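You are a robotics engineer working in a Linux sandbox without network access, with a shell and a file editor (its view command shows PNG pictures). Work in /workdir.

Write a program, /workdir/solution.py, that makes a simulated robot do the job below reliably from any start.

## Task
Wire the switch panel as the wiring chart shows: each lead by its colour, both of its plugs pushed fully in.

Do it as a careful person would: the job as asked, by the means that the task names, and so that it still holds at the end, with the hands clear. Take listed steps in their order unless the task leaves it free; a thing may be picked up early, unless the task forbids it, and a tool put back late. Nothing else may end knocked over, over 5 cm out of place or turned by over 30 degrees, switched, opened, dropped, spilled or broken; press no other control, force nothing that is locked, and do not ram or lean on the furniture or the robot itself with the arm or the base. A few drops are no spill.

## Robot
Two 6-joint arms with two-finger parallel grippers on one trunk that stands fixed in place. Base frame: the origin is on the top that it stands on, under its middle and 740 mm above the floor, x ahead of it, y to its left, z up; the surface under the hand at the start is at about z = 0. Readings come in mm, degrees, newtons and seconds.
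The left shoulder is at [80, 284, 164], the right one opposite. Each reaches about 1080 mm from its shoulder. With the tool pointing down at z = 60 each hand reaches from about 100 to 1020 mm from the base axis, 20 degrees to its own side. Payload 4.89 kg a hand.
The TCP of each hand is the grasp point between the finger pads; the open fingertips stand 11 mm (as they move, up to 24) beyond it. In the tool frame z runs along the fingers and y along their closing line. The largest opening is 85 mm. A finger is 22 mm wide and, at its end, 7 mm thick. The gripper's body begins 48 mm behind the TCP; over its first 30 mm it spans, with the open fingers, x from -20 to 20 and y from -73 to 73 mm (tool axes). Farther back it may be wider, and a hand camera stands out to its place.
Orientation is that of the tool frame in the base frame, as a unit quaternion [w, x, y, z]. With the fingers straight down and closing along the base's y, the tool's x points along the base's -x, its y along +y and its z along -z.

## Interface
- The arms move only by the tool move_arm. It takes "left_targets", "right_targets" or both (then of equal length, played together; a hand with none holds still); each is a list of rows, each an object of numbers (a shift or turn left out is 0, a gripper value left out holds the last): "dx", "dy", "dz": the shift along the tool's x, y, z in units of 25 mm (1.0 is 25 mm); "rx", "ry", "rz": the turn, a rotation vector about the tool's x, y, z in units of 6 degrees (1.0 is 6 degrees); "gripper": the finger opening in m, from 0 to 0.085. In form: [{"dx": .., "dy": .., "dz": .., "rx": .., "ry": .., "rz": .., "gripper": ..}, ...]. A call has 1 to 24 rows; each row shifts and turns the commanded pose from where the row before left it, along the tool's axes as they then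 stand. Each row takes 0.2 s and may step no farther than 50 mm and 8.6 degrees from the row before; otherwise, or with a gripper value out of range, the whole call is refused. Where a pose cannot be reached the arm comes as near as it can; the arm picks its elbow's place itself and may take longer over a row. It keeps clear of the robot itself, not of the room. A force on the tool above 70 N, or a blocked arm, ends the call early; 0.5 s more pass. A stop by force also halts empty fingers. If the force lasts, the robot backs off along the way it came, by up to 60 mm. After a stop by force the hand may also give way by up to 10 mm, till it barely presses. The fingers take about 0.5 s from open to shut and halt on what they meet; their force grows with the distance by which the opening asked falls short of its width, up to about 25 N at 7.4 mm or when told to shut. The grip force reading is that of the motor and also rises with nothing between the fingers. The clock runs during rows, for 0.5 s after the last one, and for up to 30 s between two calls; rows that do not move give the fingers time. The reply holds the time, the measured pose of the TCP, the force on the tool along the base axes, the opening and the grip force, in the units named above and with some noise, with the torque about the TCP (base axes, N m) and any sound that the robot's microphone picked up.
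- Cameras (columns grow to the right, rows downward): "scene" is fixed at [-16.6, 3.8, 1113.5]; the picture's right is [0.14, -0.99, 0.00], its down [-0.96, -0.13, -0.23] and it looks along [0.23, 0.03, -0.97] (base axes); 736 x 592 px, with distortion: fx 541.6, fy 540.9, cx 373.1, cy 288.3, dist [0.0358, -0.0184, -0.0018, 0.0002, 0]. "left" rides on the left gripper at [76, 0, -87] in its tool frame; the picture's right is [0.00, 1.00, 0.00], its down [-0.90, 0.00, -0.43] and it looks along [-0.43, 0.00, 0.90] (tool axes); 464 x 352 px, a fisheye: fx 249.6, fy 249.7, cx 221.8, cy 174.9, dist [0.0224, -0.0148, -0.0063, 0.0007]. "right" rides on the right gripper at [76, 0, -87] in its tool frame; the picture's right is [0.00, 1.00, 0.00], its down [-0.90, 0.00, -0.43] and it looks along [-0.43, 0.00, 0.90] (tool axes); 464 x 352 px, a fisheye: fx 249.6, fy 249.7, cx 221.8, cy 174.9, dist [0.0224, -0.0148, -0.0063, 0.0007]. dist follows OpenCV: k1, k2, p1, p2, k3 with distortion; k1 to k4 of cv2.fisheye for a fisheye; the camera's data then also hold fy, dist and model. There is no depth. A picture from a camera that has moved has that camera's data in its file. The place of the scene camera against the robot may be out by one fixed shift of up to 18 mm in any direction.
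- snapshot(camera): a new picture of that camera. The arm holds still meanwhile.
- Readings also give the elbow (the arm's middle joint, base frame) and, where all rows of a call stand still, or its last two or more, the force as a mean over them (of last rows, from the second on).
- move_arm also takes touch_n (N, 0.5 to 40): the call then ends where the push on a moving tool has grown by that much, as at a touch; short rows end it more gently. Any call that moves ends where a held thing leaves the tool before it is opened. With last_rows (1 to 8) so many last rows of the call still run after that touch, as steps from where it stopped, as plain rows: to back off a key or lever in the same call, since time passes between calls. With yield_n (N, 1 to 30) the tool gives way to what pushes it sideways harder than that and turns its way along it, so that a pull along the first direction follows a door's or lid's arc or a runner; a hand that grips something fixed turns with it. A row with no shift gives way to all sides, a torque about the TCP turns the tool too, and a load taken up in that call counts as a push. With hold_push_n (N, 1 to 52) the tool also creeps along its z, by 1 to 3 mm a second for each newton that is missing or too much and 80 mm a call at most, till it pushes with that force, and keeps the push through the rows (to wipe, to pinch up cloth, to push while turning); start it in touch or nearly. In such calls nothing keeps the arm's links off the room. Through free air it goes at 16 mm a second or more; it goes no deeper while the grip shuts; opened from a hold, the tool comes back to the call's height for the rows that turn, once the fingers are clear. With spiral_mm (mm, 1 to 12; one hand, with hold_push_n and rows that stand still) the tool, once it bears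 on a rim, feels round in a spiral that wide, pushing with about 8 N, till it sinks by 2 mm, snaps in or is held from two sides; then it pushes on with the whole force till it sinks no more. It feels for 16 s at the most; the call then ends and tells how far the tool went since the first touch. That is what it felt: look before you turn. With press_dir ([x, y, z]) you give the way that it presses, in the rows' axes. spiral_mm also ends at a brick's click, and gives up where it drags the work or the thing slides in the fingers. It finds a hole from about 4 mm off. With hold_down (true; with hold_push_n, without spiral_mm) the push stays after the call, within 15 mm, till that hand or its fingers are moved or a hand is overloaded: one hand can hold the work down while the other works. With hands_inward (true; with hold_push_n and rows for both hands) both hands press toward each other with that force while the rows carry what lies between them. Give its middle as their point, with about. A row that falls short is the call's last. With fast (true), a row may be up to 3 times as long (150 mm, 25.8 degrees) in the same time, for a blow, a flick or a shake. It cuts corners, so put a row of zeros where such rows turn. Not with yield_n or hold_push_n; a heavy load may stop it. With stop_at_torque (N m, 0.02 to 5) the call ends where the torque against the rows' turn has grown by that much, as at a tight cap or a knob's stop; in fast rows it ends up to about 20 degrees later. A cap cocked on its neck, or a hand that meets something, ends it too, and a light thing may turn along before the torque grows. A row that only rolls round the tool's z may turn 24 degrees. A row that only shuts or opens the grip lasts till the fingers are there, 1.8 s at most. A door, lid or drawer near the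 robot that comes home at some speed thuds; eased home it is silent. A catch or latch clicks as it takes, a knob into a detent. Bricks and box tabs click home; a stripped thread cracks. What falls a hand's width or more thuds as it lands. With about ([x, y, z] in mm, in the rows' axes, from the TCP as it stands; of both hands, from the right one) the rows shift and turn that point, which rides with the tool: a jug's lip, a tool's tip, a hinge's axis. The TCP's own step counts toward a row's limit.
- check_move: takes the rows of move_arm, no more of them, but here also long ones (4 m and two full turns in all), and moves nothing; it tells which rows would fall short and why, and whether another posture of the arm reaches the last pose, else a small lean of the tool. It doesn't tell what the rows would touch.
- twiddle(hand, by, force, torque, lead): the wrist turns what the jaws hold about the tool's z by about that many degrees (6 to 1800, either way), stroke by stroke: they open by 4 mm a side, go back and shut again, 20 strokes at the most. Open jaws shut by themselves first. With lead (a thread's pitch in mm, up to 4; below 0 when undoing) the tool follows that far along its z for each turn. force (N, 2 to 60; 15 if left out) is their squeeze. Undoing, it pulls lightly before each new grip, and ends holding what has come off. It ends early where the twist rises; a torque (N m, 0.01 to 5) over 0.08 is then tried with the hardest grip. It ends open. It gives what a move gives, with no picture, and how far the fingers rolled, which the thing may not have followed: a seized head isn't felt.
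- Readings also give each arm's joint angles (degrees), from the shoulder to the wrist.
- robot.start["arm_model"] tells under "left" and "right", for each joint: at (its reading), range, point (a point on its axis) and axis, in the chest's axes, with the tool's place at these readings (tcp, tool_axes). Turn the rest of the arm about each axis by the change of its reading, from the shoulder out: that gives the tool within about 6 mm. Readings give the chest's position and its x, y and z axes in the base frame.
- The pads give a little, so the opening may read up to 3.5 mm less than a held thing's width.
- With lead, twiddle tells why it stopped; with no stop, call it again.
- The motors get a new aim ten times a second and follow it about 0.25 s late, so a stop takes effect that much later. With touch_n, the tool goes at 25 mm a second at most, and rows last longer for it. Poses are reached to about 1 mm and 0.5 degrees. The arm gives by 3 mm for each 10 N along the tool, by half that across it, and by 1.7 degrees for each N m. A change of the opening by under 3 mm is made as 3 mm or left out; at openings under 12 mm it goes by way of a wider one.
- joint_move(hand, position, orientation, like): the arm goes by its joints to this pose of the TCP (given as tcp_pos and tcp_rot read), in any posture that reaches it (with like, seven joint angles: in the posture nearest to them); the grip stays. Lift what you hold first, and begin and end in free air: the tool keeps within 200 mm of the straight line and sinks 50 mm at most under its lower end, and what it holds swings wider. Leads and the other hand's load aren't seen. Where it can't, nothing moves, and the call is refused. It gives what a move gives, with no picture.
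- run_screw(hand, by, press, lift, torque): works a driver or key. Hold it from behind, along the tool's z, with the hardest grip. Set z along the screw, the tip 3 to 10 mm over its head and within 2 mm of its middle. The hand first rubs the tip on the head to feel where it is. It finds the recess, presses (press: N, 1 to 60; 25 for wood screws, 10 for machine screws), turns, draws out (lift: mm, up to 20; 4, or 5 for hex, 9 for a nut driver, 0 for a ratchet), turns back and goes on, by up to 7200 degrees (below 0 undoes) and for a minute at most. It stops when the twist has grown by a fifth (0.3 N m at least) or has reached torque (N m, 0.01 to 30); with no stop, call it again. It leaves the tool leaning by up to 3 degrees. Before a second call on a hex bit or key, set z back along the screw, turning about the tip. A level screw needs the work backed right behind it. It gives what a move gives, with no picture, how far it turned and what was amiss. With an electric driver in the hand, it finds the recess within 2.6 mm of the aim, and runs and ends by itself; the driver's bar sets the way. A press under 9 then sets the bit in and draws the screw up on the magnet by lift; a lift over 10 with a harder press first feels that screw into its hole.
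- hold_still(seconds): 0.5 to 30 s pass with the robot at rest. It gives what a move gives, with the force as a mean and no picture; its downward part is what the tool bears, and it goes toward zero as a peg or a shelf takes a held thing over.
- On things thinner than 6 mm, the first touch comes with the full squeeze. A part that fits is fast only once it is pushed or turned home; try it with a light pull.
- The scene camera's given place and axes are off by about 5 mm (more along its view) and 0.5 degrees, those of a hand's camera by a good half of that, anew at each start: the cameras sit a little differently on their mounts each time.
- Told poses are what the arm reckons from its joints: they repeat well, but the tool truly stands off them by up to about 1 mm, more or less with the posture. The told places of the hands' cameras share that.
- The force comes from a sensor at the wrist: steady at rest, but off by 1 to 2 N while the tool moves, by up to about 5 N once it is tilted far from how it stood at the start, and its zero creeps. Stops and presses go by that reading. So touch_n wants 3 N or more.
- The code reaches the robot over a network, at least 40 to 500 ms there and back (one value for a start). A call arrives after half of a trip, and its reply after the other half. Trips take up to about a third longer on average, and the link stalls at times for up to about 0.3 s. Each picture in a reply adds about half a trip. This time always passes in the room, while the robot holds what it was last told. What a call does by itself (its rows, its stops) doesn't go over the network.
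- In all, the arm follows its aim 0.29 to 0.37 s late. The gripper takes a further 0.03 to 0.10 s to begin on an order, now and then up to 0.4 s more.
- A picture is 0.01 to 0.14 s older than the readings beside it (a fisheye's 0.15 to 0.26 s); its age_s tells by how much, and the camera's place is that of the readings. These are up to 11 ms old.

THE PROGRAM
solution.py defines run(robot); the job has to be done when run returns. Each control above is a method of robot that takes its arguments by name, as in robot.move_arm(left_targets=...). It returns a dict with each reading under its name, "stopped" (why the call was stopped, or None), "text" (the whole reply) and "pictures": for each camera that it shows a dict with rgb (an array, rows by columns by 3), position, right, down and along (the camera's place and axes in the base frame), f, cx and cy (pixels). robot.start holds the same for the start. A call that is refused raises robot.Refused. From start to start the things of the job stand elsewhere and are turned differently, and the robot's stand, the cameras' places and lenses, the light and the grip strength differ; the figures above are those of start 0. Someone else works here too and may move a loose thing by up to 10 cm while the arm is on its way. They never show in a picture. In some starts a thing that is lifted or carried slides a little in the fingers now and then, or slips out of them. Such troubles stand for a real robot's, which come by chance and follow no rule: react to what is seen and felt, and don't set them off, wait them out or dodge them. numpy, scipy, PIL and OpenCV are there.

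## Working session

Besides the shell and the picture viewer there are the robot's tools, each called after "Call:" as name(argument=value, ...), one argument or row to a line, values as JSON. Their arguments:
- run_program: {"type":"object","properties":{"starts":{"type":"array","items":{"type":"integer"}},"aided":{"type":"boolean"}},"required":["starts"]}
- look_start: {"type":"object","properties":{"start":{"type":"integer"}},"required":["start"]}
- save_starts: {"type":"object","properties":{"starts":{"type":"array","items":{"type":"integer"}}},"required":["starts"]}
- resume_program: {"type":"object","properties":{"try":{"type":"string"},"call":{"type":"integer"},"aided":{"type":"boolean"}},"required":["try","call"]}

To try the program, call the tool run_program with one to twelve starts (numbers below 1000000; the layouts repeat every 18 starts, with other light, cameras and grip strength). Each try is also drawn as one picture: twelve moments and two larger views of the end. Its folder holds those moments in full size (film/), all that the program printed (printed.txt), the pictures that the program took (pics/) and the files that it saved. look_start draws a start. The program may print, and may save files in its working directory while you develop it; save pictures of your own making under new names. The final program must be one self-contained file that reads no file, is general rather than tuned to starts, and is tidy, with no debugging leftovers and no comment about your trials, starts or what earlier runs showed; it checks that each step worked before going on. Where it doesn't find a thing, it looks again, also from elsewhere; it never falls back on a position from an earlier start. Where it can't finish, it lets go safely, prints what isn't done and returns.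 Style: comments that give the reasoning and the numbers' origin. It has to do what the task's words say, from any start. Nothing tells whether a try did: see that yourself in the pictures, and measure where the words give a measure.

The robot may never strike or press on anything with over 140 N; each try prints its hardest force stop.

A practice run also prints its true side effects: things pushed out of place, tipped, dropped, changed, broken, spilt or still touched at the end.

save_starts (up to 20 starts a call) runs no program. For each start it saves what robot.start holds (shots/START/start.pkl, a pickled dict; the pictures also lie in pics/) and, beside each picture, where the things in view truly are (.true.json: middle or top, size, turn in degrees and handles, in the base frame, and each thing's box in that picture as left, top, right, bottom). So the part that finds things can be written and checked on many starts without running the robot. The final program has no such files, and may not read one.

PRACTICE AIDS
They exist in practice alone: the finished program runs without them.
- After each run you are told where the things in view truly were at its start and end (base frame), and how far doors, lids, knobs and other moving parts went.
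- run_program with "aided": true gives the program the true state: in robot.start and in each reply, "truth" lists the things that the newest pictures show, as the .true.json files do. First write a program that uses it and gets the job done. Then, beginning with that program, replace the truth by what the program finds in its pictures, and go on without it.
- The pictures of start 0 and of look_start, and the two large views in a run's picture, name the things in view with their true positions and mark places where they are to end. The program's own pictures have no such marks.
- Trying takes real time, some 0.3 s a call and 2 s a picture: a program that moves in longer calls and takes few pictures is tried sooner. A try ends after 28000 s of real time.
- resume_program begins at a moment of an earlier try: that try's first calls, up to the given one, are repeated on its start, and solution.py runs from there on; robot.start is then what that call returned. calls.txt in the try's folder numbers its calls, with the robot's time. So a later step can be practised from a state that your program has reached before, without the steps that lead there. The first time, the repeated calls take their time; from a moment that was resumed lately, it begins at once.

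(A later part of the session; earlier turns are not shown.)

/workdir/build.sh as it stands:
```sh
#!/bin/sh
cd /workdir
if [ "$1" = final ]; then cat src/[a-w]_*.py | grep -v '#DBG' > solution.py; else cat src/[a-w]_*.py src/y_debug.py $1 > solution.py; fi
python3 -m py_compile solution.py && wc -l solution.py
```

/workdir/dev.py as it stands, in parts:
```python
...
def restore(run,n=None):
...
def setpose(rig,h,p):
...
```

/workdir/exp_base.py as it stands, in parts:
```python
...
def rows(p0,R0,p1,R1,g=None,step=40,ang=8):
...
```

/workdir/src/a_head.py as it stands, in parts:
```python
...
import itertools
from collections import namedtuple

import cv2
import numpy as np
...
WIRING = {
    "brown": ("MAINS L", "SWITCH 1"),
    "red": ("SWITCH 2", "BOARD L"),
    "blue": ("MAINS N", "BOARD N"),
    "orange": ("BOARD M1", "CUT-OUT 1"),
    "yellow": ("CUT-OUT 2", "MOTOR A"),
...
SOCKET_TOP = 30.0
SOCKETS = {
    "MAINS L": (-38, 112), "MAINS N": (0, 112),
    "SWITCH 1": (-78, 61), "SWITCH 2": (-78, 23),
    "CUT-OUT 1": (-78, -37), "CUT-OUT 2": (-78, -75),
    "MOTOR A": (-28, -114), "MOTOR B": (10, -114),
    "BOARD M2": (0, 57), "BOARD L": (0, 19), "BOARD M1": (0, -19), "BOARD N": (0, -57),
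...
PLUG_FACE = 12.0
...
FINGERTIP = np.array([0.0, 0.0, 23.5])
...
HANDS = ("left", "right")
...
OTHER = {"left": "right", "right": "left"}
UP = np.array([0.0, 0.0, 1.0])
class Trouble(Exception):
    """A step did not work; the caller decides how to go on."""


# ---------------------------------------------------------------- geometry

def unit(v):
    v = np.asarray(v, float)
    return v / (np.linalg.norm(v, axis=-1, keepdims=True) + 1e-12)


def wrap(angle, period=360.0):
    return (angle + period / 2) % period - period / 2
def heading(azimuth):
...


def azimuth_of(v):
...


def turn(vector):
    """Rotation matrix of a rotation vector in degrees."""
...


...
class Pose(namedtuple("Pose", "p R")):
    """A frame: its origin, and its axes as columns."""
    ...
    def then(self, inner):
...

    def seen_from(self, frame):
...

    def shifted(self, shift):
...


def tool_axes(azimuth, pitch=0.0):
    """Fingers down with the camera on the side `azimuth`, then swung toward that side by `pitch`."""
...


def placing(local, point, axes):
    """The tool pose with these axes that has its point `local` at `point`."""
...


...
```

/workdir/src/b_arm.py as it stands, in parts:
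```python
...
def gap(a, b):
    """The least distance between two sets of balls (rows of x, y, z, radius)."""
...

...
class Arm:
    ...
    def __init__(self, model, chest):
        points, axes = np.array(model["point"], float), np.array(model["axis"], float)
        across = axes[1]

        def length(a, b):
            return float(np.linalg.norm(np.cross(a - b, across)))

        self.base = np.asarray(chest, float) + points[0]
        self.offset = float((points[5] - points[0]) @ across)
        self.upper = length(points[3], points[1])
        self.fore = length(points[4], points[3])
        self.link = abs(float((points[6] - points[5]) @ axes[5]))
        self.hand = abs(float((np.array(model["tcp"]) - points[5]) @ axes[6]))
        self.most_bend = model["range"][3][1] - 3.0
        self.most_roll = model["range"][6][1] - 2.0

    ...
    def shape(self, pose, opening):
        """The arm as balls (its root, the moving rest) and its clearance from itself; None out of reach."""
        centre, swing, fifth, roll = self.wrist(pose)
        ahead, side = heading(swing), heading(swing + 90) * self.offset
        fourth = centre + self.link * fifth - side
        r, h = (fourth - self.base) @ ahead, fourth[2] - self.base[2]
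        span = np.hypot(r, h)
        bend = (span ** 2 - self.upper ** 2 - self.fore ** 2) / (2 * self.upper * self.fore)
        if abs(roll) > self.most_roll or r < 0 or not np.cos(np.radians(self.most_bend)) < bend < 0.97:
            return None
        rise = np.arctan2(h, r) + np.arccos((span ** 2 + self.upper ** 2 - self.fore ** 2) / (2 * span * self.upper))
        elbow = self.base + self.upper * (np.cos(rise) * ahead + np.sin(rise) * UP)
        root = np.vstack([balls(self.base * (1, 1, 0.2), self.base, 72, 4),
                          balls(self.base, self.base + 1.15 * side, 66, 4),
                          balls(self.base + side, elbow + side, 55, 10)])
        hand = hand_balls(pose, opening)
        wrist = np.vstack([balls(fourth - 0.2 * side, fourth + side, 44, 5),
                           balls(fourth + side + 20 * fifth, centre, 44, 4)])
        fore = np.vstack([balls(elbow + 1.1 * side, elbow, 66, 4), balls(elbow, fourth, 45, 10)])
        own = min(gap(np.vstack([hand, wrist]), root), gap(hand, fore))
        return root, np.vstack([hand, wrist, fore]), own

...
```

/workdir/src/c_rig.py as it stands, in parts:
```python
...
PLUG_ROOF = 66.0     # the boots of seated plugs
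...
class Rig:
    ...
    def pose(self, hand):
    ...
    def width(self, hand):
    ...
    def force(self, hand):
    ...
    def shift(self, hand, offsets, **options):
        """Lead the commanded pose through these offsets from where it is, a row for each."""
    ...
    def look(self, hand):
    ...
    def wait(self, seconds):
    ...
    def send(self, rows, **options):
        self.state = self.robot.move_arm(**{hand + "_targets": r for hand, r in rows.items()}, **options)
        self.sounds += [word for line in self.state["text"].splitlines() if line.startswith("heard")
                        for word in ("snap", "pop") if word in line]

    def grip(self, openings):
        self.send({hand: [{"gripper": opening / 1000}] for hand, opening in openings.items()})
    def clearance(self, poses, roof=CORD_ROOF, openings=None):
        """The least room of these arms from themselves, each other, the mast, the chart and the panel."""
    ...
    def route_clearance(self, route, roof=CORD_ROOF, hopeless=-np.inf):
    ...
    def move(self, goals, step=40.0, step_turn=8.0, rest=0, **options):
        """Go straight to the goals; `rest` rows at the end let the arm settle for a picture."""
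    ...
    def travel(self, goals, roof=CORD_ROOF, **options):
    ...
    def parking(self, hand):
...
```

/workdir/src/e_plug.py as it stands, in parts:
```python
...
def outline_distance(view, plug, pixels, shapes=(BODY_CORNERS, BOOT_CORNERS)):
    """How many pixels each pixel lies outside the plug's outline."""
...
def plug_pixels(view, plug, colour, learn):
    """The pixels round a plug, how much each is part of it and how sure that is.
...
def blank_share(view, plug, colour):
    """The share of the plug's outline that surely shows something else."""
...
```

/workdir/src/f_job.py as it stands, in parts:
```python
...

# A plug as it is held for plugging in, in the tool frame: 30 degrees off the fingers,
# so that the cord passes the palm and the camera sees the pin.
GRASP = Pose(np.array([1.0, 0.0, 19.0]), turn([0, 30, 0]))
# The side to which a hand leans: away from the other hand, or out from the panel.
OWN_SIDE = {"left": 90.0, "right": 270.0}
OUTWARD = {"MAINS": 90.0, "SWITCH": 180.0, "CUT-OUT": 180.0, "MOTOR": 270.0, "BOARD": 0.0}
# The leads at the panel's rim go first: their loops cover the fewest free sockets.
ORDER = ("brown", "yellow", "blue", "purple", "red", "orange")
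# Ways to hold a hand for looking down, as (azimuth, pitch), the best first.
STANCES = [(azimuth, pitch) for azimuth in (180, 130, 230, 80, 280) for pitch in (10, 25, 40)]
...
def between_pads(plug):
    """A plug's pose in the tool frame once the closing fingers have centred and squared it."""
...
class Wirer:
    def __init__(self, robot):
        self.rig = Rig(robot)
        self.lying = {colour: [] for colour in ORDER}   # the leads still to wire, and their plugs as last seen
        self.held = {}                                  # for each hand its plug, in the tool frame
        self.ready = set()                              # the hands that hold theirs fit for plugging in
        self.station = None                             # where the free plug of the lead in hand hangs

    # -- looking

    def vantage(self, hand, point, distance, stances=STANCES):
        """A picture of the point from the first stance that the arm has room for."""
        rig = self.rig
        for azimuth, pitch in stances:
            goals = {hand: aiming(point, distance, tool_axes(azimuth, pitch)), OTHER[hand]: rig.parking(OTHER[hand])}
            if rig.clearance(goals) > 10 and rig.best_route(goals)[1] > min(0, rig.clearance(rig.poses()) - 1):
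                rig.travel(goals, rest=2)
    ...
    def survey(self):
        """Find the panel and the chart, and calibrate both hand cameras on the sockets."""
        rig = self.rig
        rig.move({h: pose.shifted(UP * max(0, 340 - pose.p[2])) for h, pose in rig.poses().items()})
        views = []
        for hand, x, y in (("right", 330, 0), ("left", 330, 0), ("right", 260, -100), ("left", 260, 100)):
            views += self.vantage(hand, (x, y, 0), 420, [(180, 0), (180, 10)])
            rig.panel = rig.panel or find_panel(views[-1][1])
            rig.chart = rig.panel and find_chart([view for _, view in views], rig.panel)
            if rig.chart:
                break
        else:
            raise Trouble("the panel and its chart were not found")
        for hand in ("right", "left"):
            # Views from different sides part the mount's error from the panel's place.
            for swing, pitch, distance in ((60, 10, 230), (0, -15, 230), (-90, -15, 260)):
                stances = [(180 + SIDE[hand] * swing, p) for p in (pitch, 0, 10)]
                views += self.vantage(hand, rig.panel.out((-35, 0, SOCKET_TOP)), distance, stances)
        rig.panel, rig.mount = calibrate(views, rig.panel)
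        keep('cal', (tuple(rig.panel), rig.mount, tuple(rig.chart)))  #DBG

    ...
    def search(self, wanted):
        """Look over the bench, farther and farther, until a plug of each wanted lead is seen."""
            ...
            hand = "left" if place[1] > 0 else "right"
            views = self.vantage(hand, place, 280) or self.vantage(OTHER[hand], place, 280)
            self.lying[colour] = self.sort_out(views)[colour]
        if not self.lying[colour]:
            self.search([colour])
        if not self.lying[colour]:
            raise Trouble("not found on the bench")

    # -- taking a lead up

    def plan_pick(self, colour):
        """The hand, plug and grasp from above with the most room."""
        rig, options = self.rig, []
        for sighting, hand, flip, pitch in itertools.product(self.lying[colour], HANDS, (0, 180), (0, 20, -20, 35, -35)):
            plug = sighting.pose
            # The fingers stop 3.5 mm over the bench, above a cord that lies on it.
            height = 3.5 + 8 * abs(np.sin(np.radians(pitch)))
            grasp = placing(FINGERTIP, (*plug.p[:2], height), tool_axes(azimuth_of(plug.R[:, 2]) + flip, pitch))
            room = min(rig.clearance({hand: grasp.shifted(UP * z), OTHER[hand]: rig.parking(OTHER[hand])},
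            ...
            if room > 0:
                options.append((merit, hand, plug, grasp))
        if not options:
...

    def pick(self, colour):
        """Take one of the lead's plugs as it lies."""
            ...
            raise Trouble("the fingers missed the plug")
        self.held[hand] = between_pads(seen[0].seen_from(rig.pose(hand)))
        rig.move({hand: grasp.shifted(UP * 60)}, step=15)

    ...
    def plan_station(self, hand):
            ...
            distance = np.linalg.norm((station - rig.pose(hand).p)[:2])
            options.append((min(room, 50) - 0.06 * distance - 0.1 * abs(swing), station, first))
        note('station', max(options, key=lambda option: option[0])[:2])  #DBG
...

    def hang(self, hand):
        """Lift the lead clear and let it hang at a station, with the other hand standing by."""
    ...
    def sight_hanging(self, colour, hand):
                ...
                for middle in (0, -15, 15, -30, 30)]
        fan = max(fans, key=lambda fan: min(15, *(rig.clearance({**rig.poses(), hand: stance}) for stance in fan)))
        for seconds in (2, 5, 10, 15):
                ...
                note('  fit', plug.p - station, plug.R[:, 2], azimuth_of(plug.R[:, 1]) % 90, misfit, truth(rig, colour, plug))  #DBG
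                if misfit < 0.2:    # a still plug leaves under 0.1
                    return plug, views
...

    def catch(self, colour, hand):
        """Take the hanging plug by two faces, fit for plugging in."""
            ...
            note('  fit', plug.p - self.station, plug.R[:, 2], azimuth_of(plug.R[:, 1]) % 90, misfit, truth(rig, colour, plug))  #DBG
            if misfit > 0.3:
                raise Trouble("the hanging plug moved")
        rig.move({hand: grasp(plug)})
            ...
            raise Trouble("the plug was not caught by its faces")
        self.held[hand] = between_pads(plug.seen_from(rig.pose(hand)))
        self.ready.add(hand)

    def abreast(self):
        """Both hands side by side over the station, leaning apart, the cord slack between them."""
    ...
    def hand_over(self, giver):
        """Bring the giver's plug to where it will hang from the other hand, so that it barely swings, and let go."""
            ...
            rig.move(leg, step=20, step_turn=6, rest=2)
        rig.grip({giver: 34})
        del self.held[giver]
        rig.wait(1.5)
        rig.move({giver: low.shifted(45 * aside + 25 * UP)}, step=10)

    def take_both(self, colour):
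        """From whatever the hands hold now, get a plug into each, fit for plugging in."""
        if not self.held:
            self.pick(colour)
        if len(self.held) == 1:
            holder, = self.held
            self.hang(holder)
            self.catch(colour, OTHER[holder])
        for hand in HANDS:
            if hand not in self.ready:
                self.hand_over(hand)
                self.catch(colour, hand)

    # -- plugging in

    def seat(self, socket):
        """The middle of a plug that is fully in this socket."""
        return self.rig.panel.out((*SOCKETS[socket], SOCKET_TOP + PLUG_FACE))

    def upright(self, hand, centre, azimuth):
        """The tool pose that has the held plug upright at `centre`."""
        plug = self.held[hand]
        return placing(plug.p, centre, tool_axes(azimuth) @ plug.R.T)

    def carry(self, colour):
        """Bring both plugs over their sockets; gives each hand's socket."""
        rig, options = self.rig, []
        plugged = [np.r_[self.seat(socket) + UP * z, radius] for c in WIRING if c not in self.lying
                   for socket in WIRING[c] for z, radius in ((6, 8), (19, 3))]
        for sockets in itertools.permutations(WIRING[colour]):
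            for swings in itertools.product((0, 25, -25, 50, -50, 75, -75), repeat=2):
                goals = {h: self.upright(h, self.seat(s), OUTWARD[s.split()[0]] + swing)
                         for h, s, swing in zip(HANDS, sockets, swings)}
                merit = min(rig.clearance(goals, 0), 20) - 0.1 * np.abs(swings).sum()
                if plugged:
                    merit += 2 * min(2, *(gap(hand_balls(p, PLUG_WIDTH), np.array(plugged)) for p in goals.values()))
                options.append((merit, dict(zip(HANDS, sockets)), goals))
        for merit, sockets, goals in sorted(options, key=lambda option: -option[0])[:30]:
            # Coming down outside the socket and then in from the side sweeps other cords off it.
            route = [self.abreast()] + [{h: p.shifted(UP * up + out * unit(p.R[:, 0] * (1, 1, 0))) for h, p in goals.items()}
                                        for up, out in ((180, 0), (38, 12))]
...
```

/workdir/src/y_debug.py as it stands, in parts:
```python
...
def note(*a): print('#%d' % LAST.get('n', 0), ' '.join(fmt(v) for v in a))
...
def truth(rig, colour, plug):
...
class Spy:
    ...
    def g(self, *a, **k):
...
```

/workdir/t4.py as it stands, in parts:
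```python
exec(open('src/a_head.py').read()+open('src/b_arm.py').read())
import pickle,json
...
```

```bash
cd /workdir && python3 - <<'E'
s=open('src/b_arm.py').read()
s=s.replace('''        self.most_bend = model["range"][3][1] - 3.0
''','''        self.most_bend = model["range"][3][1] - 5.5     # the elbow halts 4.5 degrees short of its range
''')
s=s.replace('''        if abs(roll) > self.most_roll or r < 0 or not np.cos(np.radians(self.most_bend)) < bend < 0.97:
''','''        if abs(roll) > self.most_roll or r < 0 or abs(bend) > 0.97:
''')
s=s.replace('''        own = min(gap(np.vstack([hand, wrist]), root), gap(hand, fore))
''','''        to_stop = self.fore * (np.radians(self.most_bend) - np.arccos(bend))
        own = min(gap(np.vstack([hand, wrist]), root), gap(hand, fore), to_stop)
''')
open('src/b_arm.py','w').write(s)

s=open('src/c_rig.py').read()
s=s.replace('''        self.state = self.robot.move_arm(**{hand + "_targets": r for hand, r in rows.items()}, **options)
''','''        try:
            self.state = self.robot.move_arm(**{hand + "_targets": r for hand, r in rows.items()}, **options)
        except self.robot.Refused as refusal:
            raise Trouble(f"a move was refused: {refusal}") from None
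''')
open('src/c_rig.py','w').write(s)

s=open('src/e_plug.py').read()
s+='''def standing_out(view, seated, colour):
    """How far a plug stands above its seated pose; infinite if no plug of this colour is there."""
    lifts, lift = np.arange(-4, 12.1, 0.25), 0.0
    for learn in (False, True):
        pixels, member, weight = plug_pixels(view, seated.shifted(UP * lift), colour, learn)
        lift = min(lifts, key=lambda z: weight * (member - 0.5) @ np.tanh(outline_distance(view, seated.shifted(UP * z), pixels)))
    return lift if blank_share(view, seated.shifted(UP * lift), colour) < 0.45 else np.inf


'''
open('src/e_plug.py','w').write(s)

s=open('src/f_job.py').read()
def sub(a,b,new):
    global s
    i=s.index(a); j=s.index(b,i) if b else len(s); s=s[:i]+new+s[j:]
sub('# A plug as it is held','# The side to which','''# A plug as it is held for plugging in, in the tool frame: 30 degrees off the fingers, so that
# the cord passes the palm, and so far out that the fingertips end 6 mm above the socket and
# cannot pin another cord (4 mm) down.
GRASP = Pose(np.array([4.0, 0.0, 20.5]), turn([0, 30, 0]))
''')
sub("# The leads at the panel's rim","# Ways to hold",'''# The inner sockets go first, while no loop lies over them.
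ORDER = ("red", "orange", "blue", "purple", "brown", "yellow")
''')
sub("        self.station = None","    # -- looking",'''        self.station = None                             # where the free plug of the lead in hand hangs
        self.plugged = {}                               # for each wired socket, the hand and pose that wired it
        self.failures = 0                               # with the lead in hand
        self.random = np.random.default_rng(0)

    def whim(self):
        """Noise on the merit of a choice, so that a plan that failed is not repeated just so."""
        return self.random.uniform(0, 4 * max(0, self.failures - 1))

''')
s=s.replace("options.append((merit, hand, plug, grasp))","options.append((merit + self.whim(), hand, plug, grasp))")
s=s.replace("- 0.1 * abs(swing), station, first))","- 0.1 * abs(swing) + self.whim(), station, first))")
sub("        fan = max(fans","            views = []",'''        fan = max(fans, key=lambda fan: self.whim() + min(15, *(rig.clearance({**rig.poses(), hand: p}) for p in fan)))
        for seconds in (2, 5, 10):
            rig.wait(seconds)
            self.check_hold()
''')
s=s.replace("if misfit < 0.2:    # a still plug leaves under 0.1","if misfit < 0.26:    # a still plug gives 0.1 to 0.2, a swing of 5 mm about 0.4")
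s=s.replace('''            if misfit > 0.3:
''','''            self.check_hold()
            if misfit > 0.35:
''')
s=s.replace('''        self.held[hand] = between_pads(seen[0].seen_from(rig.pose(hand)))
''','''        self.take(hand, seen[0])
''')
s=s.replace('''        self.held[hand] = between_pads(plug.seen_from(rig.pose(hand)))
''','''        self.take(hand, plug)
''')
s=s.replace('''        self.ready = set()  ''','''        self.widths = {}                                # and the opening with which it holds it
        self.ready = set()  ''')
sub("    # -- taking a lead up","    def plan_pick",'''    # -- what the hands hold

    def take(self, hand, plug):
        self.held[hand] = between_pads(plug.seen_from(self.rig.pose(hand)))
        self.widths[hand] = self.rig.width(hand)

    def release(self, hands, opening):
        self.rig.grip({hand: opening for hand in hands})
        self.held = {hand: plug for hand, plug in self.held.items() if hand not in hands}
        self.ready -= set(hands)

    def slipped(self):
        """Whether fingers have closed farther: they then hold nothing, or only the cord."""
        hands = [hand for hand in self.held if self.rig.width(hand) < self.widths[hand] - 1]
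        for hand in hands:
            self.ready.discard(hand)
            self.widths[hand] = self.rig.width(hand)
            if self.widths[hand] < 1:
                del self.held[hand]
        return bool(hands)

    def check_hold(self):
        if self.slipped():
            raise Trouble("a plug slipped out of the fingers")

    # -- taking a lead up

''')
sub("        rig.grip({giver: 34})","        rig.wait(1.5)",'''        self.check_hold()
        self.release([giver], 34)
''')
sub("    def take_both",None,'''    def take_both(self, colour):
        """From whatever the hands hold now, get a plug into each, fit for plugging in."""
        if not self.held:
            self.pick(colour)
        if len(self.held) == 1:
            holder, = self.held
            self.hang(holder)
            self.catch(colour, OTHER[holder])
        for hand in HANDS:
            if hand not in self.ready:
                self.hand_over(hand)
                self.catch(colour, hand)
        self.check_hold()

    def lay_down(self):
        """Put the lead in hand on the bench under the station."""
        rig = self.rig
        if len(self.held) == 2:
            goals = self.abreast()
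            rig.travel(goals, step=25)
        else:
            holder, = self.held
            self.hang(holder)
            rig.travel({OTHER[holder]: rig.parking(OTHER[holder])})
            # The free plug lands first; the hand comes down beside it, away from the panel.
            here, outward = rig.pose(holder), np.sign(self.station[1] - rig.panel.p[1])
            spots = [placing(FINGERTIP, self.station + (x, y * outward, 0), here.R) for x in (-70, 0) for y in (80, 30)]
            goals = {holder: max(spots, key=lambda p: min(10, rig.route_clearance([{holder: p}, {holder: p.shifted(-110 * UP)}])))}
            rig.move({holder: here.shifted(-150 * UP)}, step=20)
            rig.move(goals, step=20)
        # A held plug's pin stands 20 mm out beyond the fingertips.
        rig.travel({h: p.shifted(UP * (28 - p.out(FINGERTIP)[2])) for h, p in goals.items()}, PLUG_ROOF, step=15)
        self.release(list(self.held), 40)
        self.withdraw()

    # -- plugging in

    def seat(self, socket):
        """The middle of a plug that is fully in this socket."""
        return self.rig.panel.out((*SOCKETS[socket], SOCKET_TOP + PLUG_FACE))

    def outward(self, socket):
        return self.rig.panel.R @ heading(OUTWARD[socket.split()[0]])

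    def approach(self, sockets, seated, out, top):
        """Down outside of the sockets and then in from the side, which sweeps other cords off them."""
        # The pin's tip stays 10 mm above the heat sink and ends 8 mm above the socket.
        return [{h: pose.shifted(UP * up + aside * self.outward(sockets[h])) for h, pose in seated.items()}
                for up, aside in ((top, out), (60, out), (26, out), (20, 0))]

    def plan_carry(self, colour):
        """Each hand's socket, its pose with the plug seated, and the route there."""
        rig, options = self.rig, []
        for pair in itertools.permutations(WIRING[colour]):
            sockets, choices = dict(zip(HANDS, pair)), []
            for hand, plug in sorted(self.held.items()):
                seat = self.seat(sockets[hand])
                # Leaning out from the panel avoids cords; leaning apart leaves the lead untwisted.
                best = azimuth_of(self.outward(sockets[hand]) + unit(seat - self.seat(sockets[OTHER[hand]])))
                poses = [(s, placing(plug.p, seat, tool_axes(best + s) @ plug.R.T)) for s in range(-135, 136, 15)]
                choices.append([(swing, pose) for swing, pose in poses if rig.clearance({hand: pose}, 0) > 8])
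            for (a, left), (b, right) in itertools.product(*choices):
                seated = {"left": left, "right": right}
                room = rig.clearance(seated, 0)
                if room > 8:
                    merit = min(room, 20) - 0.1 * np.hypot(a, b) + self.whim()
                    options += [(merit + 0.15 * out, sockets, seated, out) for out in (30, 15, 0)]
        for merit, sockets, seated, out in sorted(options, key=lambda option: -option[0])[:300]:
            route = [self.abreast()] + self.approach(sockets, seated, out, 160)
            room = rig.route_clearance(route + [{h: seated[h]} for h in HANDS], 0, hopeless=6)
            if room > 6:
                note('carry', merit, list(sockets.values()), [azimuth_of(g.R[:, 0]) for g in seated.values()], out, room)  #DBG
                return sockets, seated, route
        raise Trouble("no clear way to the sockets")

    def carry(self, route):
        for leg in route[:-2]:
            self.rig.move(leg, step=25, step_turn=6, rest=2)
            self.check_hold()
        for leg in route[-2:]:
            self.rig.move(leg, step=5, touch_n=8)
        self.check_hold()

    def press_home(self, hand, idle):
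        """Push a started plug till it sinks no more, then take the load off."""
        rig = self.rig
        axes = rig.pose(hand).R
        # The pin has 0.4 mm of play and cocks in its hole, most easily in the plane of the pads,
        # where the plug pivots; a wiggle carries it through straight again and again.
        phases = np.r_[np.arange(17) * np.pi / 4, 0, 0]
        wiggle = np.outer(1.5 * np.sin(phases), unit(axes[:, 2] * (1, 1, 0))) + np.outer(0.8 * np.sin(phases / 2), axes[:, 1])
        for count, push in enumerate((20, 22, 24, 26)):    # it takes about 10 N, and slides in the fingers from about 35
            before = rig.pose(hand).p[2]
            rig.shift(hand, wiggle, hold_push_n=push, press_dir=[float(v) for v in -axes[2]])
            note('    press', rig.pose(hand).p - self.aim, rig.force(hand) - idle, rig.sounds)  #DBG
            if count and before - rig.pose(hand).p[2] < 0.25 and "snap" in rig.sounds:
                break
        for _ in range(2):      # the arm gives by some 0.2 mm a newton
            rig.shift(hand, [(rig.force(hand) - idle) * (0.15, 0.15, 0.24)] * 3)

    def insert(self, hand, seated):
        """Push the held plug in from above its socket. Says whether it snapped home and stayed."""
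        rig = self.rig
        idle = rig.force(hand)
        rig.sounds.clear()
        above = seated.p + 15 * UP - rig.pose(hand).p       # the pin's tip is then 3 mm over the socket
        rig.shift(hand, np.outer((0.4, 0.7, 1, 1), above), touch_n=8)
        if not rig.state["stopped"]:
            rig.shift(hand, np.outer(np.linspace(1, 8, 6), -UP))
        note('    start', rig.pose(hand).p - seated.p, rig.force(hand) - idle)  #DBG
        if rig.state["stopped"] or (rig.force(hand) - idle)[2] > 12:    # a pin in its hole meets 5 N here, one on the rim 18
            rig.shift(hand, np.zeros((3, 3)), hold_push_n=14, spiral_mm=4, press_dir=[float(v) for v in -seated.R[2]])
            note('    spiral', rig.pose(hand).p - seated.p, rig.force(hand) - idle)  #DBG
        self.press_home(hand, idle)
        return rig.sounds[-1:] == ["snap"]

    def plug_in(self, hand, socket, seated):
        """Insert the plug; if it stays out, a cord may lie under it, so sweep in again from farther out."""
        rig = self.rig
        colour = [c for c in WIRING if socket in WIRING[c]][0]; self.aim = seated.p  #DBG
        for sweeps in ((45, 30, 15, 0), (15, 0), ()):
            rig.look(hand)  #DBG
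            note('plug_in', hand, socket, azimuth_of(seated.R[:, 0]), truth(rig, colour, rig.pose(hand).then(self.held[hand])))  #DBG
            home = self.insert(hand, seated)
            rig.look(hand)  #DBG
            note('  in', home, truth(rig, colour, Pose(self.seat(socket), np.diag([1, -1, -1]))))  #DBG
            self.check_hold()
            if home:
                return
            if sweeps:
                routes = [[{hand: rig.pose(hand).shifted(30 * UP)}] + self.approach({hand: socket}, {hand: seated}, out, 70)
                          for out in sweeps]
                route = max(routes, key=lambda route: min(6, rig.route_clearance(route, 0)))
                rig.move(route[0], step=4)
                self.carry(route[1:])
        self.ready.discard(hand)
        raise Trouble(f"the plug did not go into {socket}")

    def let_go(self):
        """Open just enough to pass the plugs, and draw the fingers out lengthwise between the cords."""
        rig, hands = self.rig, list(self.held)
        self.release(hands, 22)
        goals = [{h: rig.pose(h).shifted(up * UP - back * rig.pose(h).R[:, 2]) for h in hands}
                 for back, up in ((70, 0), (40, 25), (15, 45))]
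        rig.move(max(goals, key=lambda g: min(6, rig.route_clearance([g], 0))), step=5, rest=2, touch_n=8)
        for h in hands: rig.look(h)  #DBG

    def withdraw(self):
        """Raise hands that are low, which also draws a plug that they hold."""
        rig = self.rig
        for height, step in ((110, 8), (160, 20)):
            low = {h: pose.shifted(UP * (height - pose.p[2])) for h, pose in rig.poses().items() if pose.p[2] < height - 20}
            if low:
                rig.move(low, step=step)
        self.slipped()

    def wire(self, colour):
        """Take the lead and plug it in. After a setback, go on from what the hands then hold."""
        for self.failures in range(9):
            with reported(f"{colour} lead"):
                self.withdraw()
                if self.failures % 3 == 0 and self.held and self.failures:
                    self.lay_down()     # the hold itself may be at fault, so begin afresh
                self.take_both(colour)
                sockets, seated, route = self.plan_carry(colour)
                self.carry(route)
                for hand in HANDS:
                    self.plug_in(hand, sockets[hand], seated[hand])
                self.plugged.update({sockets[h]: (h, self.rig.pose(h)) for h in HANDS})
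                self.let_go()
            if WIRING[colour][0] in self.plugged:
                break
        del self.lying[colour]
        with reported(f"{colour} lead"):
            self.withdraw()
            if self.held:
                self.lay_down()

    # -- checking

    def inspect(self):
        """How far each plug stands out of its socket, as seen from its side of the panel."""
        lifts = {}
        for side in sorted(set(OUTWARD.values())):
            plugs = {socket: colour for colour in WIRING for socket in WIRING[colour]
                     if socket in self.plugged and OUTWARD[socket.split()[0]] == side}
            # Cords hide plugs in part, so a doubtful one gets more looks.
            for swing in (0, 35, -35):
                doubtful = [socket for socket in plugs if lifts.get(socket, np.inf) > SEEN_HOME]
                if not doubtful:
                    break
                point = np.mean([self.seat(socket) for socket in doubtful], 0)
                azimuth = azimuth_of(self.outward(doubtful[0])) + swing
                stances = [(azimuth + more, pitch) for pitch in (-30, -20, -10) for more in (0, 20, -20, 40, -40)]
                hand = "left" if side == OWN_SIDE["left"] else "right"
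                for _, view in self.vantage(hand, point, 280, stances) or self.vantage(OTHER[hand], point, 280, stances):
                    for socket in doubtful:
                        seated = Pose(self.seat(socket), tool_axes(azimuth_of(self.plugged[socket][1].R[:, 0])))
                        lifts[socket] = min(lifts.get(socket, np.inf), standing_out(view, seated, plugs[socket]))
        return lifts


def run(robot):
    wirer = Wirer(robot)
    wirer.survey()
    wirer.search(ORDER)
    while wirer.lying:
        # A lead whose plugs lie under another's cord waits till that one is gone.
        wirer.wire(min(wirer.lying, key=lambda c: max(0.02, min([s.crowding for s in wirer.lying[c]], default=1))))
    note('inspect', list(wirer.inspect().items()))  #DBG
    wirer.rig.travel({hand: wirer.rig.parking(hand) for hand in HANDS})
''')
s=s.replace("# Ways to hold a hand","# A picture gives a seated plug's height to within about 2 mm.\nSEEN_HOME = 3.5\n# Ways to hold a hand")
open('src/f_job.py','w').write(s)
s=open('src/a_head.py').read()
s=s.replace("from collections import namedtuple\n","from collections import namedtuple\nfrom contextlib import contextmanager\n")
s=s.replace('''how to go on."""
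''','''how to go on."""


@contextmanager
def reported(subject):
    """Print a trouble and go on after the block."""
    try:
        yield
    except Trouble as trouble:
        print(f"{subject}: {trouble}")
''')
open('src/a_head.py','w').write(s)
E
./build.sh; cat > t18.py <<'E'
from dev import *
import dev
out=[]
dev.note=lambda *a: out.append('%s %s o%d r%d'%(a[2][0][:1]+a[2][0][-2:],np.round(a[3]).astype(int),a[4],a[5]))
W,key,a=restore('runs/013_start15',77); rig=W.rig; W.held={h:GRASP for h in HANDS}
rel=rig.chart.seen_from(rig.panel)
for px,py,cx in ((241,-30,170),(241,-80,130),(241,20,130),(291,-30,130),(341,-30,130),(341,20,130),(341,-80,130)):
  for side in (1,-1):
    rig.panel=Pose(np.array([px,py,0.]),np.eye(3)); rig.chart=rig.panel.then(Pose(np.array([cx,0,0.]),rel.R)); W.station=np.array([px+(79 if px<300 else 59),py+255*side,140.])
    for h,p in W.abreast().items(): setpose(rig,h,p)
    t=time.time(); out.clear()
    for c in ORDER:
        try: W.plan_carry(c)
        except Trouble as e: out.append('FAIL')
    print(px,py,side,round(rig.clearance(rig.poses())),' | '.join(out),round(time.time()-t,1))
E
OMP_NUM_THREADS=1 python3 t18.py
```

```text
1342 solution.py
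241 -30 1 73 S 2 [ 74 -16] o15 r12 | C 1 [-129   -9] o30 r21 | M N [ 75 -45] o30 r38 | BM2 [ 47 -73] o30 r28 | M L [ 71 -49] o30 r6 | M A [-49 176] o30 r15 2.3
241 -30 -1 65 S 2 [ 74 -16] o15 r12 | C 1 [-129   -9] o30 r21 | M N [ 75 -45] o30 r38 | BM2 [ 47 -73] o30 r28 | M L [ 71 -49] o30 r6 | M A [-49 176] o15 r10 2.4
241 -80 1 72 S 2 [-121   -1] o30 r15 | BM1 [   6 -174] o30 r15 | M N [ 90 -45] o30 r38 | BM2 [ 47 -58] o30 r38 | M L [ 71 -64] o30 r6 | M A [-49 161] o30 r11 2.3
241 -80 -1 75 S 2 [-121   -1] o30 r15 | C 1 [81 -9] o30 r15 | M N [ 90 -45] o30 r38 | BM2 [ 47 -58] o30 r38 | M L [ 71 -64] o30 r6 | C 2 [ 86 -49] o30 r25 3.2
241 20 1 62 B L [ 29 104] o30 r13 | BM1 [  6 -84] o15 r16 | M N [ 75 -45] o30 r20 | BM2 [ 47 -73] o30 r38 | M L [ 56 -64] o30 r13 | C 2 [-124  -19] o30 r14 2.3
241 20 -1 68 B L [ 29 104] o30 r13 | BM1 [  6 -84] o15 r16 | M N [ 75 -45] o30 r20 | BM2 [ 47 -73] o30 r38 | M L [ 56 -64] o30 r13 | C 2 [-124  -19] o30 r14 2.2
291 -30 1 72 S 2 [134  -1] o30 r15 | BM1 [   6 -174] o30 r15 | M N [ 90 -45] o30 r38 | BM2 [ 47 -88] o30 r29 | M L [  71 -124] o30 r21 | C 2 [-169  -64] o30 r8 2.9
291 -30 -1 73 S 2 [134  -1] o30 r15 | BM1 [   6 -174] o30 r15 | M N [ 90 -45] o30 r38 | BM2 [ 47 -88] o30 r29 | M L [  71 -124] o30 r21 | C 2 [-169  -64] o30 r8 3.0
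341 -30 1 72 S 2 [-166   -1] o30 r7 | BM1 [   6 -174] o30 r15 | M N [ 90 -45] o30 r38 | BM2 [ 47 -88] o30 r38 | M L [  71 -154] o30 r6 | C 2 [161 -64] o30 r26 3.6
341 -30 -1 73 S 2 [-166   -1] o30 r7 | BM1 [   6 -174] o30 r15 | M N [ 90 -45] o30 r38 | BM2 [ 47 -88] o30 r38 | M L [  71 -154] o30 r6 | C 2 [161 -64] o30 r26 3.5
341 20 1 73 S 2 [179  -1] o30 r11 | BM1 [   6 -159] o30 r15 | M N [ 90 -45] o30 r38 | BM2 [ 47 -88] o30 r38 | M L [  71 -154] o30 r6 | C 2 [146 -64] o30 r10 3.6
341 20 -1 72 S 2 [179  -1] o30 r11 | BM1 [   6 -159] o30 r15 | M N [ 90 -45] o30 r38 | BM2 [ 47 -88] o30 r38 | M L [  71 -154] o30 r6 | C 2 [146 -64] o30 r10 3.6
341 -80 1 72 S 2 [179  -1] o30 r15 | BM1 [   6 -174] o30 r15 | M N [ 90 -45] o30 r38 | BM2 [ 47 -88] o30 r38 | M L [  71 -154] o30 r29 | C 2 [161 -64] o30 r28 3.3
341 -80 -1 74 S 2 [179  -1] o30 r15 | BM1 [   6 -174] o30 r15 | M N [ 90 -45] o30 r38 | BM2 [ 47 -88] o30 r38 | M L [  71 -154] o30 r29 | C 2 [161 -64] o30 r28 3.3
```

```bash
cd /workdir && grep -n "def plan_carry\|def inspect\|def lay_down" src/f_job.py && sed -i 's/0, hopeless=6)/0, hopeless=8)/; s/            if room > 6:/            if room > 8:/' src/f_job.py && ./build.sh && OMP_NUM_THREADS=1 python3 t18.py | grep -c FAIL
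```

```text
328:    def lay_down(self):
364:    def plan_carry(self, colour):
494:    def inspect(self):
1342 solution.py
0
```

Call:
run_program(
  starts=[0,5,15,2,11,14],
  aided=true,
)

```text
start 0: the program ran to its end; ended at 992 s after 499 calls; force stops 0; side effects: none; picture: runs/016_start0/film.png
truly, at the start (base frame, mm): brown lead middle [98.0, 196.0, 3.0]; brown plug middle [97.0, 110.0, 6.0], turned -73.0 degrees; brown plug middle [139.0, 121.0, 6.0], turned -81.0 degrees; red lead middle [101.0, -234.0, 3.0]; red plug middle [89.0, -149.0, 6.0], turned -97.0 degrees; red plug middle [133.0, -154.0, 6.0], turned -95.0 degrees; blue lead middle [296.0, 257.0, 5.0]; blue plug middle [286.0, 173.0, 6.0], turned -161.0 degrees; blue plug middle [330.0, 181.0, 6.0], turned 1.0 degrees; orange lead middle [266.0, -320.0, 3.0]; orange plug middle [266.0, -234.0, 6.0], turned -111.0 degrees; orange plug middle [309.0, -246.0, 6.0], turned -107.0 degrees; yellow lead middle [291.0, 326.0, 3.0]; yellow plug middle [276.0, 242.0, 6.0], turned -80.0 degrees; yellow plug middle [320.0, 246.0, 6.0], turned -137.0 degrees; purple lead middle [428.0, -370.0, 3.0]
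truly, at the end (base frame, mm): brown lead middle [256.0, 85.0, 96.0]; brown plug middle [263.0, 31.0, 41.0], turned -139.0 degrees; brown plug middle [303.0, 82.0, 41.0], turned 71.0 degrees; red lead middle [304.0, -52.0, 62.0]; red plug middle [263.0, -7.0, 41.0], turned -32.0 degrees; red plug middle [341.0, -11.0, 41.0], turned 179.0 degrees; blue lead middle [306.0, -6.0, 82.0]; blue plug middle [341.0, -87.0, 41.0], turned -46.0 degrees; blue plug middle [341.0, 82.0, 41.0], turned 90.0 degrees; orange lead middle [304.0, -96.0, 78.0]; orange plug middle [263.0, -67.0, 41.0], turned 5.0 degrees; orange plug middle [341.0, -49.0, 41.0], turned -173.0 degrees; yellow lead middle [264.0, -141.0, 109.0]; yellow plug middle [313.0, -144.0, 41.0], turned -64.0 degrees; yellow plug middle [263.0, -105.0, 41.0], turned 161.0 degrees; purple lead middle [367.0, -59.0, 94.0]

start 5: the program ran to its end; ended at 1530 s after 793 calls; force stops 0; side effects: none; picture: runs/016_start5/film.png
truly, at the start (base frame, mm): brown lead middle [93.0, 109.0, 3.0]; brown plug middle [102.0, 24.0, 6.0], turned -66.0 degrees; brown plug middle [143.0, 39.0, 6.0], turned -74.0 degrees; red lead middle [224.0, -409.0, 3.0]; red plug middle [210.0, -324.0, 6.0], turned -96.0 degrees; red plug middle [254.0, -328.0, 6.0], turned -94.0 degrees; blue lead middle [248.0, 233.0, 3.0]; blue plug middle [252.0, 147.0, 6.0], turned -71.0 degrees; blue plug middle [294.0, 160.0, 6.0], turned -76.0 degrees; orange lead middle [319.0, -434.0, 3.0]; orange plug middle [291.0, -353.0, 6.0], turned -91.0 degrees; orange plug middle [335.0, -349.0, 6.0], turned -87.0 degrees; yellow lead middle [399.0, 248.0, 3.0]; yellow plug middle [384.0, 164.0, 6.0], turned -86.0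 degrees; yellow plug middle [428.0, 167.0, 6.0], turned -91.0 degrees; purple lead middle [463.0, -403.0, 3.0]
truly, at the end (base frame, mm): brown lead middle [268.0, 24.0, 114.0]; brown plug middle [263.0, -19.0, 41.0], turned -154.0 degrees; brown plug middle [303.0, 32.0, 41.0], turned 71.0 degrees; red lead middle [305.0, -101.0, 66.0]; red plug middle [263.0, -57.0, 41.0], turned -3.0 degrees; red plug middle [341.0, -61.0, 41.0], turned 178.0 degrees; blue lead middle [308.0, -54.0, 78.0]; blue plug middle [341.0, -137.0, 41.0], turned -46.0 degrees; blue plug middle [341.0, 32.0, 41.0], turned 89.0 degrees; orange lead middle [300.0, -90.0, 55.0]; orange plug middle [341.0, -99.0, 41.0], turned -159.0 degrees; orange plug middle [263.0, -117.0, 41.0], turned -99.0 degrees; yellow lead middle [258.0, -202.0, 74.0]; yellow plug middle [313.0, -194.0, 41.0], turned -65.0 degrees; yellow plug middle [263.0, -155.0, 41.0], turned 161.0 degrees; purple lead middle [369.0, -109.0, 91.0]

start 15: the program ran to its end; ended at 1130 s after 567 calls; force stops 0; side effects: none; picture: runs/016_start15/film.png
truly, at the start (base frame, mm): brown lead middle [29.0, 243.0, 3.0]; brown plug middle [56.0, 162.0, 6.0], turned -54.0 degrees; brown plug middle [92.0, 186.0, 6.0], turned -62.0 degrees; red lead middle [86.0, -245.0, 3.0]; red plug middle [25.0, -184.0, 6.0], turned -60.0 degrees; red plug middle [63.0, -162.0, 6.0], turned -58.0 degrees; blue lead middle [252.0, 299.0, 3.0]; blue plug middle [205.0, 227.0, 6.0], turned -106.0 degrees; blue plug middle [247.0, 213.0, 6.0], turned -111.0 degrees; orange lead middle [223.0, -325.0, 3.0]; orange plug middle [211.0, -240.0, 6.0], turned -103.0 degrees; orange plug middle [255.0, -246.0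, 6.0], turned -99.0 degrees; yellow lead middle [322.0, 273.0, 3.0]; yellow plug middle [340.0, 189.0, 6.0], turned -64.0 degrees; yellow plug middle [379.0, 209.0, 6.0], turned -69.0 degrees; purple lead middle [316.0, -376.0, 3.0]
truly, at the end (base frame, mm): brown lead middle [210.0, 57.0, 110.0]; brown plug middle [203.0, 82.0, 41.0], turned 71.0 degrees; brown plug middle [163.0, 31.0, 41.0], turned -64.0 degrees; red lead middle [261.0, 42.0, 41.0]; red plug middle [240.0, -10.0, 48.0], turned 169.0 degrees; red plug middle [203.0, 32.0, 20.0], turned -44.0 degrees; blue lead middle [209.0, -5.0, 67.0]; blue plug middle [241.0, -87.0, 41.0], turned -47.0 degrees; blue plug middle [241.0, 82.0, 41.0], turned 75.0 degrees; orange lead middle [216.0, -93.0, 71.0]; orange plug middle [163.0, -67.0, 41.0], turned 48.0 degrees; orange plug middle [241.0, -49.0, 41.0], turned 172.0 degrees; yellow lead middle [219.0, -92.0, 81.0]; yellow plug middle [163.0, -105.0, 41.0], turned 176.0 degrees; yellow plug middle [213.0, -144.0, 41.0], turned -49.0 degrees; purple lead middle [213.0, -57.0, 72.0]

start 2: the program ran to its end; ended at 1078 s after 595 calls; force stops 0; side effects: none; picture: runs/016_start2/film.png
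truly, at the start (base frame, mm): brown lead middle [95.0, 240.0, 3.0]; brown plug middle [118.0, 157.0, 6.0], turned -95.0 degrees; red lead middle [194.0, -311.0, 3.0]; red plug middle [219.0, -229.0, 6.0], turned -122.0 degrees; red plug middle [256.0, -252.0, 6.0], turned -120.0 degrees; blue lead middle [190.0, 257.0, 3.0]; blue plug middle [173.0, 173.0, 6.0], turned -84.0 degrees; blue plug middle [217.0, 176.0, 6.0], turned -89.0 degrees; orange lead middle [378.0, -345.0, 3.0]; orange plug middle [309.0, -294.0, 6.0], turned -43.0 degrees; orange plug middle [343.0, -266.0, 6.0], turned -54.0 degrees; yellow lead middle [413.0, 307.0, 3.0]; yellow plug middle [437.0, 225.0, 6.0], turned -60.0 degrees; yellow plug middle [475.0, 247.0, 6.0], turned -65.0 degrees; purple lead middle [406.0, -318.0, 4.0]; purple plug middle [398.0, -231.0, 6.0], turned -38.0 degrees
truly, at the end (base frame, mm): brown lead middle [254.0, 88.0, 85.0]; brown plug middle [263.0, 31.0, 41.0], turned -139.0 degrees; brown plug middle [303.0, 82.0, 41.0], turned 71.0 degrees; red lead middle [305.0, 30.0, 61.0]; red plug middle [341.0, -11.0, 41.0], turned 177.0 degrees; red plug middle [263.0, -7.0, 41.0], turned -31.0 degrees; blue lead middle [309.0, -5.0, 82.0]; blue plug middle [341.0, -87.0, 41.0], turned -45.0 degrees; blue plug middle [341.0, 82.0, 41.0], turned 90.0 degrees; orange lead middle [300.0, -97.0, 82.0]; orange plug middle [263.0, -67.0, 41.0], turned 6.0 degrees; orange plug middle [341.0, -49.0, 41.0], turned -173.0 degrees; yellow lead middle [264.0, -142.0, 110.0]; yellow plug middle [313.0, -144.0, 41.0], turned -64.0 degrees; yellow plug middle [263.0, -105.0, 41.0], turned 162.0 degrees; purple lead middle [359.0, -64.0, 106.0]

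start 11: the program ran to its end; ended at 1339 s after 655 calls; force stops 0; side effects: none; picture: runs/016_start11/film.png
truly, at the start (base frame, mm): brown lead middle [205.0, 440.0, 3.0]; brown plug middle [232.0, 359.0, 6.0], turned -54.0 degrees; brown plug middle [269.0, 383.0, 6.0], turned -62.0 degrees; red lead middle [103.0, -249.0, 3.0]; red plug middle [107.0, -163.0, 6.0], turned -107.0 degrees; red plug middle [149.0, -177.0, 6.0], turned -105.0 degrees; blue lead middle [286.0, 359.0, 3.0]; blue plug middle [307.0, 276.0, 6.0], turned -59.0 degrees; blue plug middle [345.0, 297.0, 6.0], turned -64.0 degrees; orange lead middle [238.0, -227.0, 3.0]; orange plug middle [260.0, -144.0, 6.0], turned -125.0 degrees; orange plug middle [298.0, -166.0, 6.0], turned -121.0 degrees; yellow lead middle [476.0, 358.0, 3.0]; yellow plug middle [442.0, 279.0, 6.0], turned -99.0 degrees; yellow plug middle [486.0, 273.0, 6.0], turned -104.0 degrees; purple lead middle [439.0, -280.0, 3.0]
truly, at the end (base frame, mm): brown lead middle [371.0, -319.0, 49.0]; brown plug middle [369.0, -278.0, 8.0], turned -165.0 degrees; brown plug middle [374.0, -319.0, 6.0], turned -53.0 degrees; red lead middle [305.0, 47.0, 72.0]; red plug middle [263.0, 93.0, 41.0], turned -3.0 degrees; red plug middle [341.0, 89.0, 41.0], turned 179.0 degrees; blue lead middle [308.0, 97.0, 78.0]; blue plug middle [341.0, 13.0, 41.0], turned -45.0 degrees; blue plug middle [341.0, 182.0, 41.0], turned 90.0 degrees; orange lead middle [289.0, 82.0, 76.0]; orange plug middle [341.0, 51.0, 41.0], turned -174.0 degrees; orange plug middle [263.0, 33.0, 41.0], turned -9.0 degrees; yellow lead middle [304.0, 9.0, 104.0]; yellow plug middle [263.0, -5.0, 41.0], turned 161.0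 degrees; yellow plug middle [313.0, -44.0, 41.0], turned -64.0 degrees; purple lead middle [368.0, 41.0, 93.0]

start 14: the program ran to its end; ended at 1054 s after 518 calls; force stops 0; side effects: none; picture: runs/016_start14/film.png
truly, at the start (base frame, mm): brown lead middle [147.0, 150.0, 3.0]; brown plug middle [80.0, 96.0, 6.0], turned -124.0 degrees; brown plug middle [116.0, 70.0, 6.0], turned -132.0 degrees; red lead middle [120.0, -267.0, 3.0]; red plug middle [110.0, -182.0, 6.0], turned -99.0 degrees; red plug middle [154.0, -189.0, 6.0], turned -97.0 degrees; blue lead middle [285.0, 303.0, 3.0]; blue plug middle [289.0, 217.0, 6.0], turned -71.0 degrees; blue plug middle [331.0, 230.0, 6.0], turned -75.0 degrees; orange lead middle [274.0, -346.0, 3.0]; orange plug middle [297.0, -263.0, 6.0], turned -126.0 degrees; orange plug middle [335.0, -286.0, 6.0], turned -122.0 degrees; yellow lead middle [395.0, 265.0, 3.0]; yellow plug middle [371.0, 183.0, 6.0], turned -93.0 degrees; yellow plug middle [415.0, 182.0, 6.0], turned -97.0 degrees; purple lead middle [518.0, -310.0, 3.0]
truly, at the end (base frame, mm): brown lead middle [319.0, 39.0, 101.0]; brown plug middle [303.0, 82.0, 41.0], turned 71.0 degrees; brown plug middle [263.0, 31.0, 41.0], turned -154.0 degrees; red lead middle [297.0, -50.0, 64.0]; red plug middle [263.0, -7.0, 41.0], turned 13.0 degrees; red plug middle [341.0, -11.0, 41.0], turned 179.0 degrees; blue lead middle [308.0, -4.0, 71.0]; blue plug middle [341.0, -87.0, 41.0], turned -45.0 degrees; blue plug middle [341.0, 82.0, 41.0], turned 90.0 degrees; orange lead middle [287.0, -19.0, 73.0]; orange plug middle [341.0, -49.0, 41.0], turned -175.0 degrees; orange plug middle [263.0, -67.0, 41.0], turned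 7.0 degrees; yellow lead middle [306.0, -88.0, 100.0]; yellow plug middle [263.0, -105.0, 41.0], turned 162.0 degrees; yellow plug middle [313.0, -144.0, 41.0], turned -64.0 degrees; purple lead middle [367.0, -58.0, 94.0]
```

```bash
cd /workdir && cat > e.sh <<'E'
#!/bin/bash
# events only
for r in runs/$(printf %03d $1)_start${2:-*}; do echo "== $r  spirals $(grep -c ' spiral' $r/printed.txt)"; grep -E 'lead: |heard|in False|inspect|Error|Not done|wired|survey' $r/printed.txt | sed -E 's/; the commanded.*//; s/the force on the tool changed by as much as was asked/TOUCH/; s/stopped in row/row/; s/ +/ /g' | sed -E '/inspect/ s/\([A-Z-]+ [A-Z0-9]+ ([-0-9.inf]+)\)/\1/g' | cut -c1-130 | uniq -c | sed -E 's/^ +1 //; s/^ +//'; done
E
chmod +x e.sh; ./e.sh 16
```

```text
== runs/016_start0  spirals 1
#498 inspect (-0.50 -1.00 -0.75 -0.75 3.00 2.00 2.75 3.50 2.50 1.25 2.75 3.25)
== runs/016_start11  spirals 1
3 brown lead: no plug was seen to hang still
brown lead: row 7 (right hand): the held thing left the tool
#447 heard: thud
brown lead: a plug slipped out of the fingers
#508 heard: thud
brown lead: row 8 (right hand): the held thing left the tool
3 brown lead: the plug is no longer where it was
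#654 inspect (-1.50 -1.75 -2.00 -0.75 3.25 1.00 0.75 0.75 2.25 2.25)
== runs/016_start14  spirals 3
#487 in False TRUE d=[-0.6 1.8 2.3] tilt 3 yaw -64.0
#517 inspect (0.50 0.75 0.25 0.50 2.25 3.00 2.25 0.75 0.75 0.75 3.50 2.75)
== runs/016_start15  spirals 2
red lead: row 11 (left hand): TOUCH
#97 heard: pop
#98 heard: thud
purple lead: row 4 (right hand): the held thing left the tool
#346 in False 
yellow lead: row 10 (left hand): the held thing left the tool
note('inspect', list(wirer.inspect().items())) #DBG
File "solution.py", line 1273, in inspect
== runs/016_start2  spirals 1
2 purple lead: row 6 (right hand): TOUCH
purple lead: no plug was seen to hang still
#329 heard: thud, thud
purple lead: row 2 (right hand): TOUCH
purple lead: row 6 (right hand): TOUCH
#594 inspect (0.00 0.75 0.50 0.75 2.50 2.50 2.25 2.75 2.75 2.25 2.25 2.25)
== runs/016_start5  spirals 1
3 orange lead: no plug was seen to hang still
orange lead: row 6 (left hand): TOUCH
orange lead: row 5 (left hand): TOUCH
orange lead: a plug slipped out of the fingers
orange lead: row 6 (left hand): TOUCH
orange lead: the plug was not caught by its faces
brown lead: no room to pick it up
3 yellow lead: no plug was seen to hang still
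#792 inspect (-1.25 0.75 -3.75 -2.25 2.00 2.00 1.25 1.75 0.00 0.25 0.75 2.25)
```

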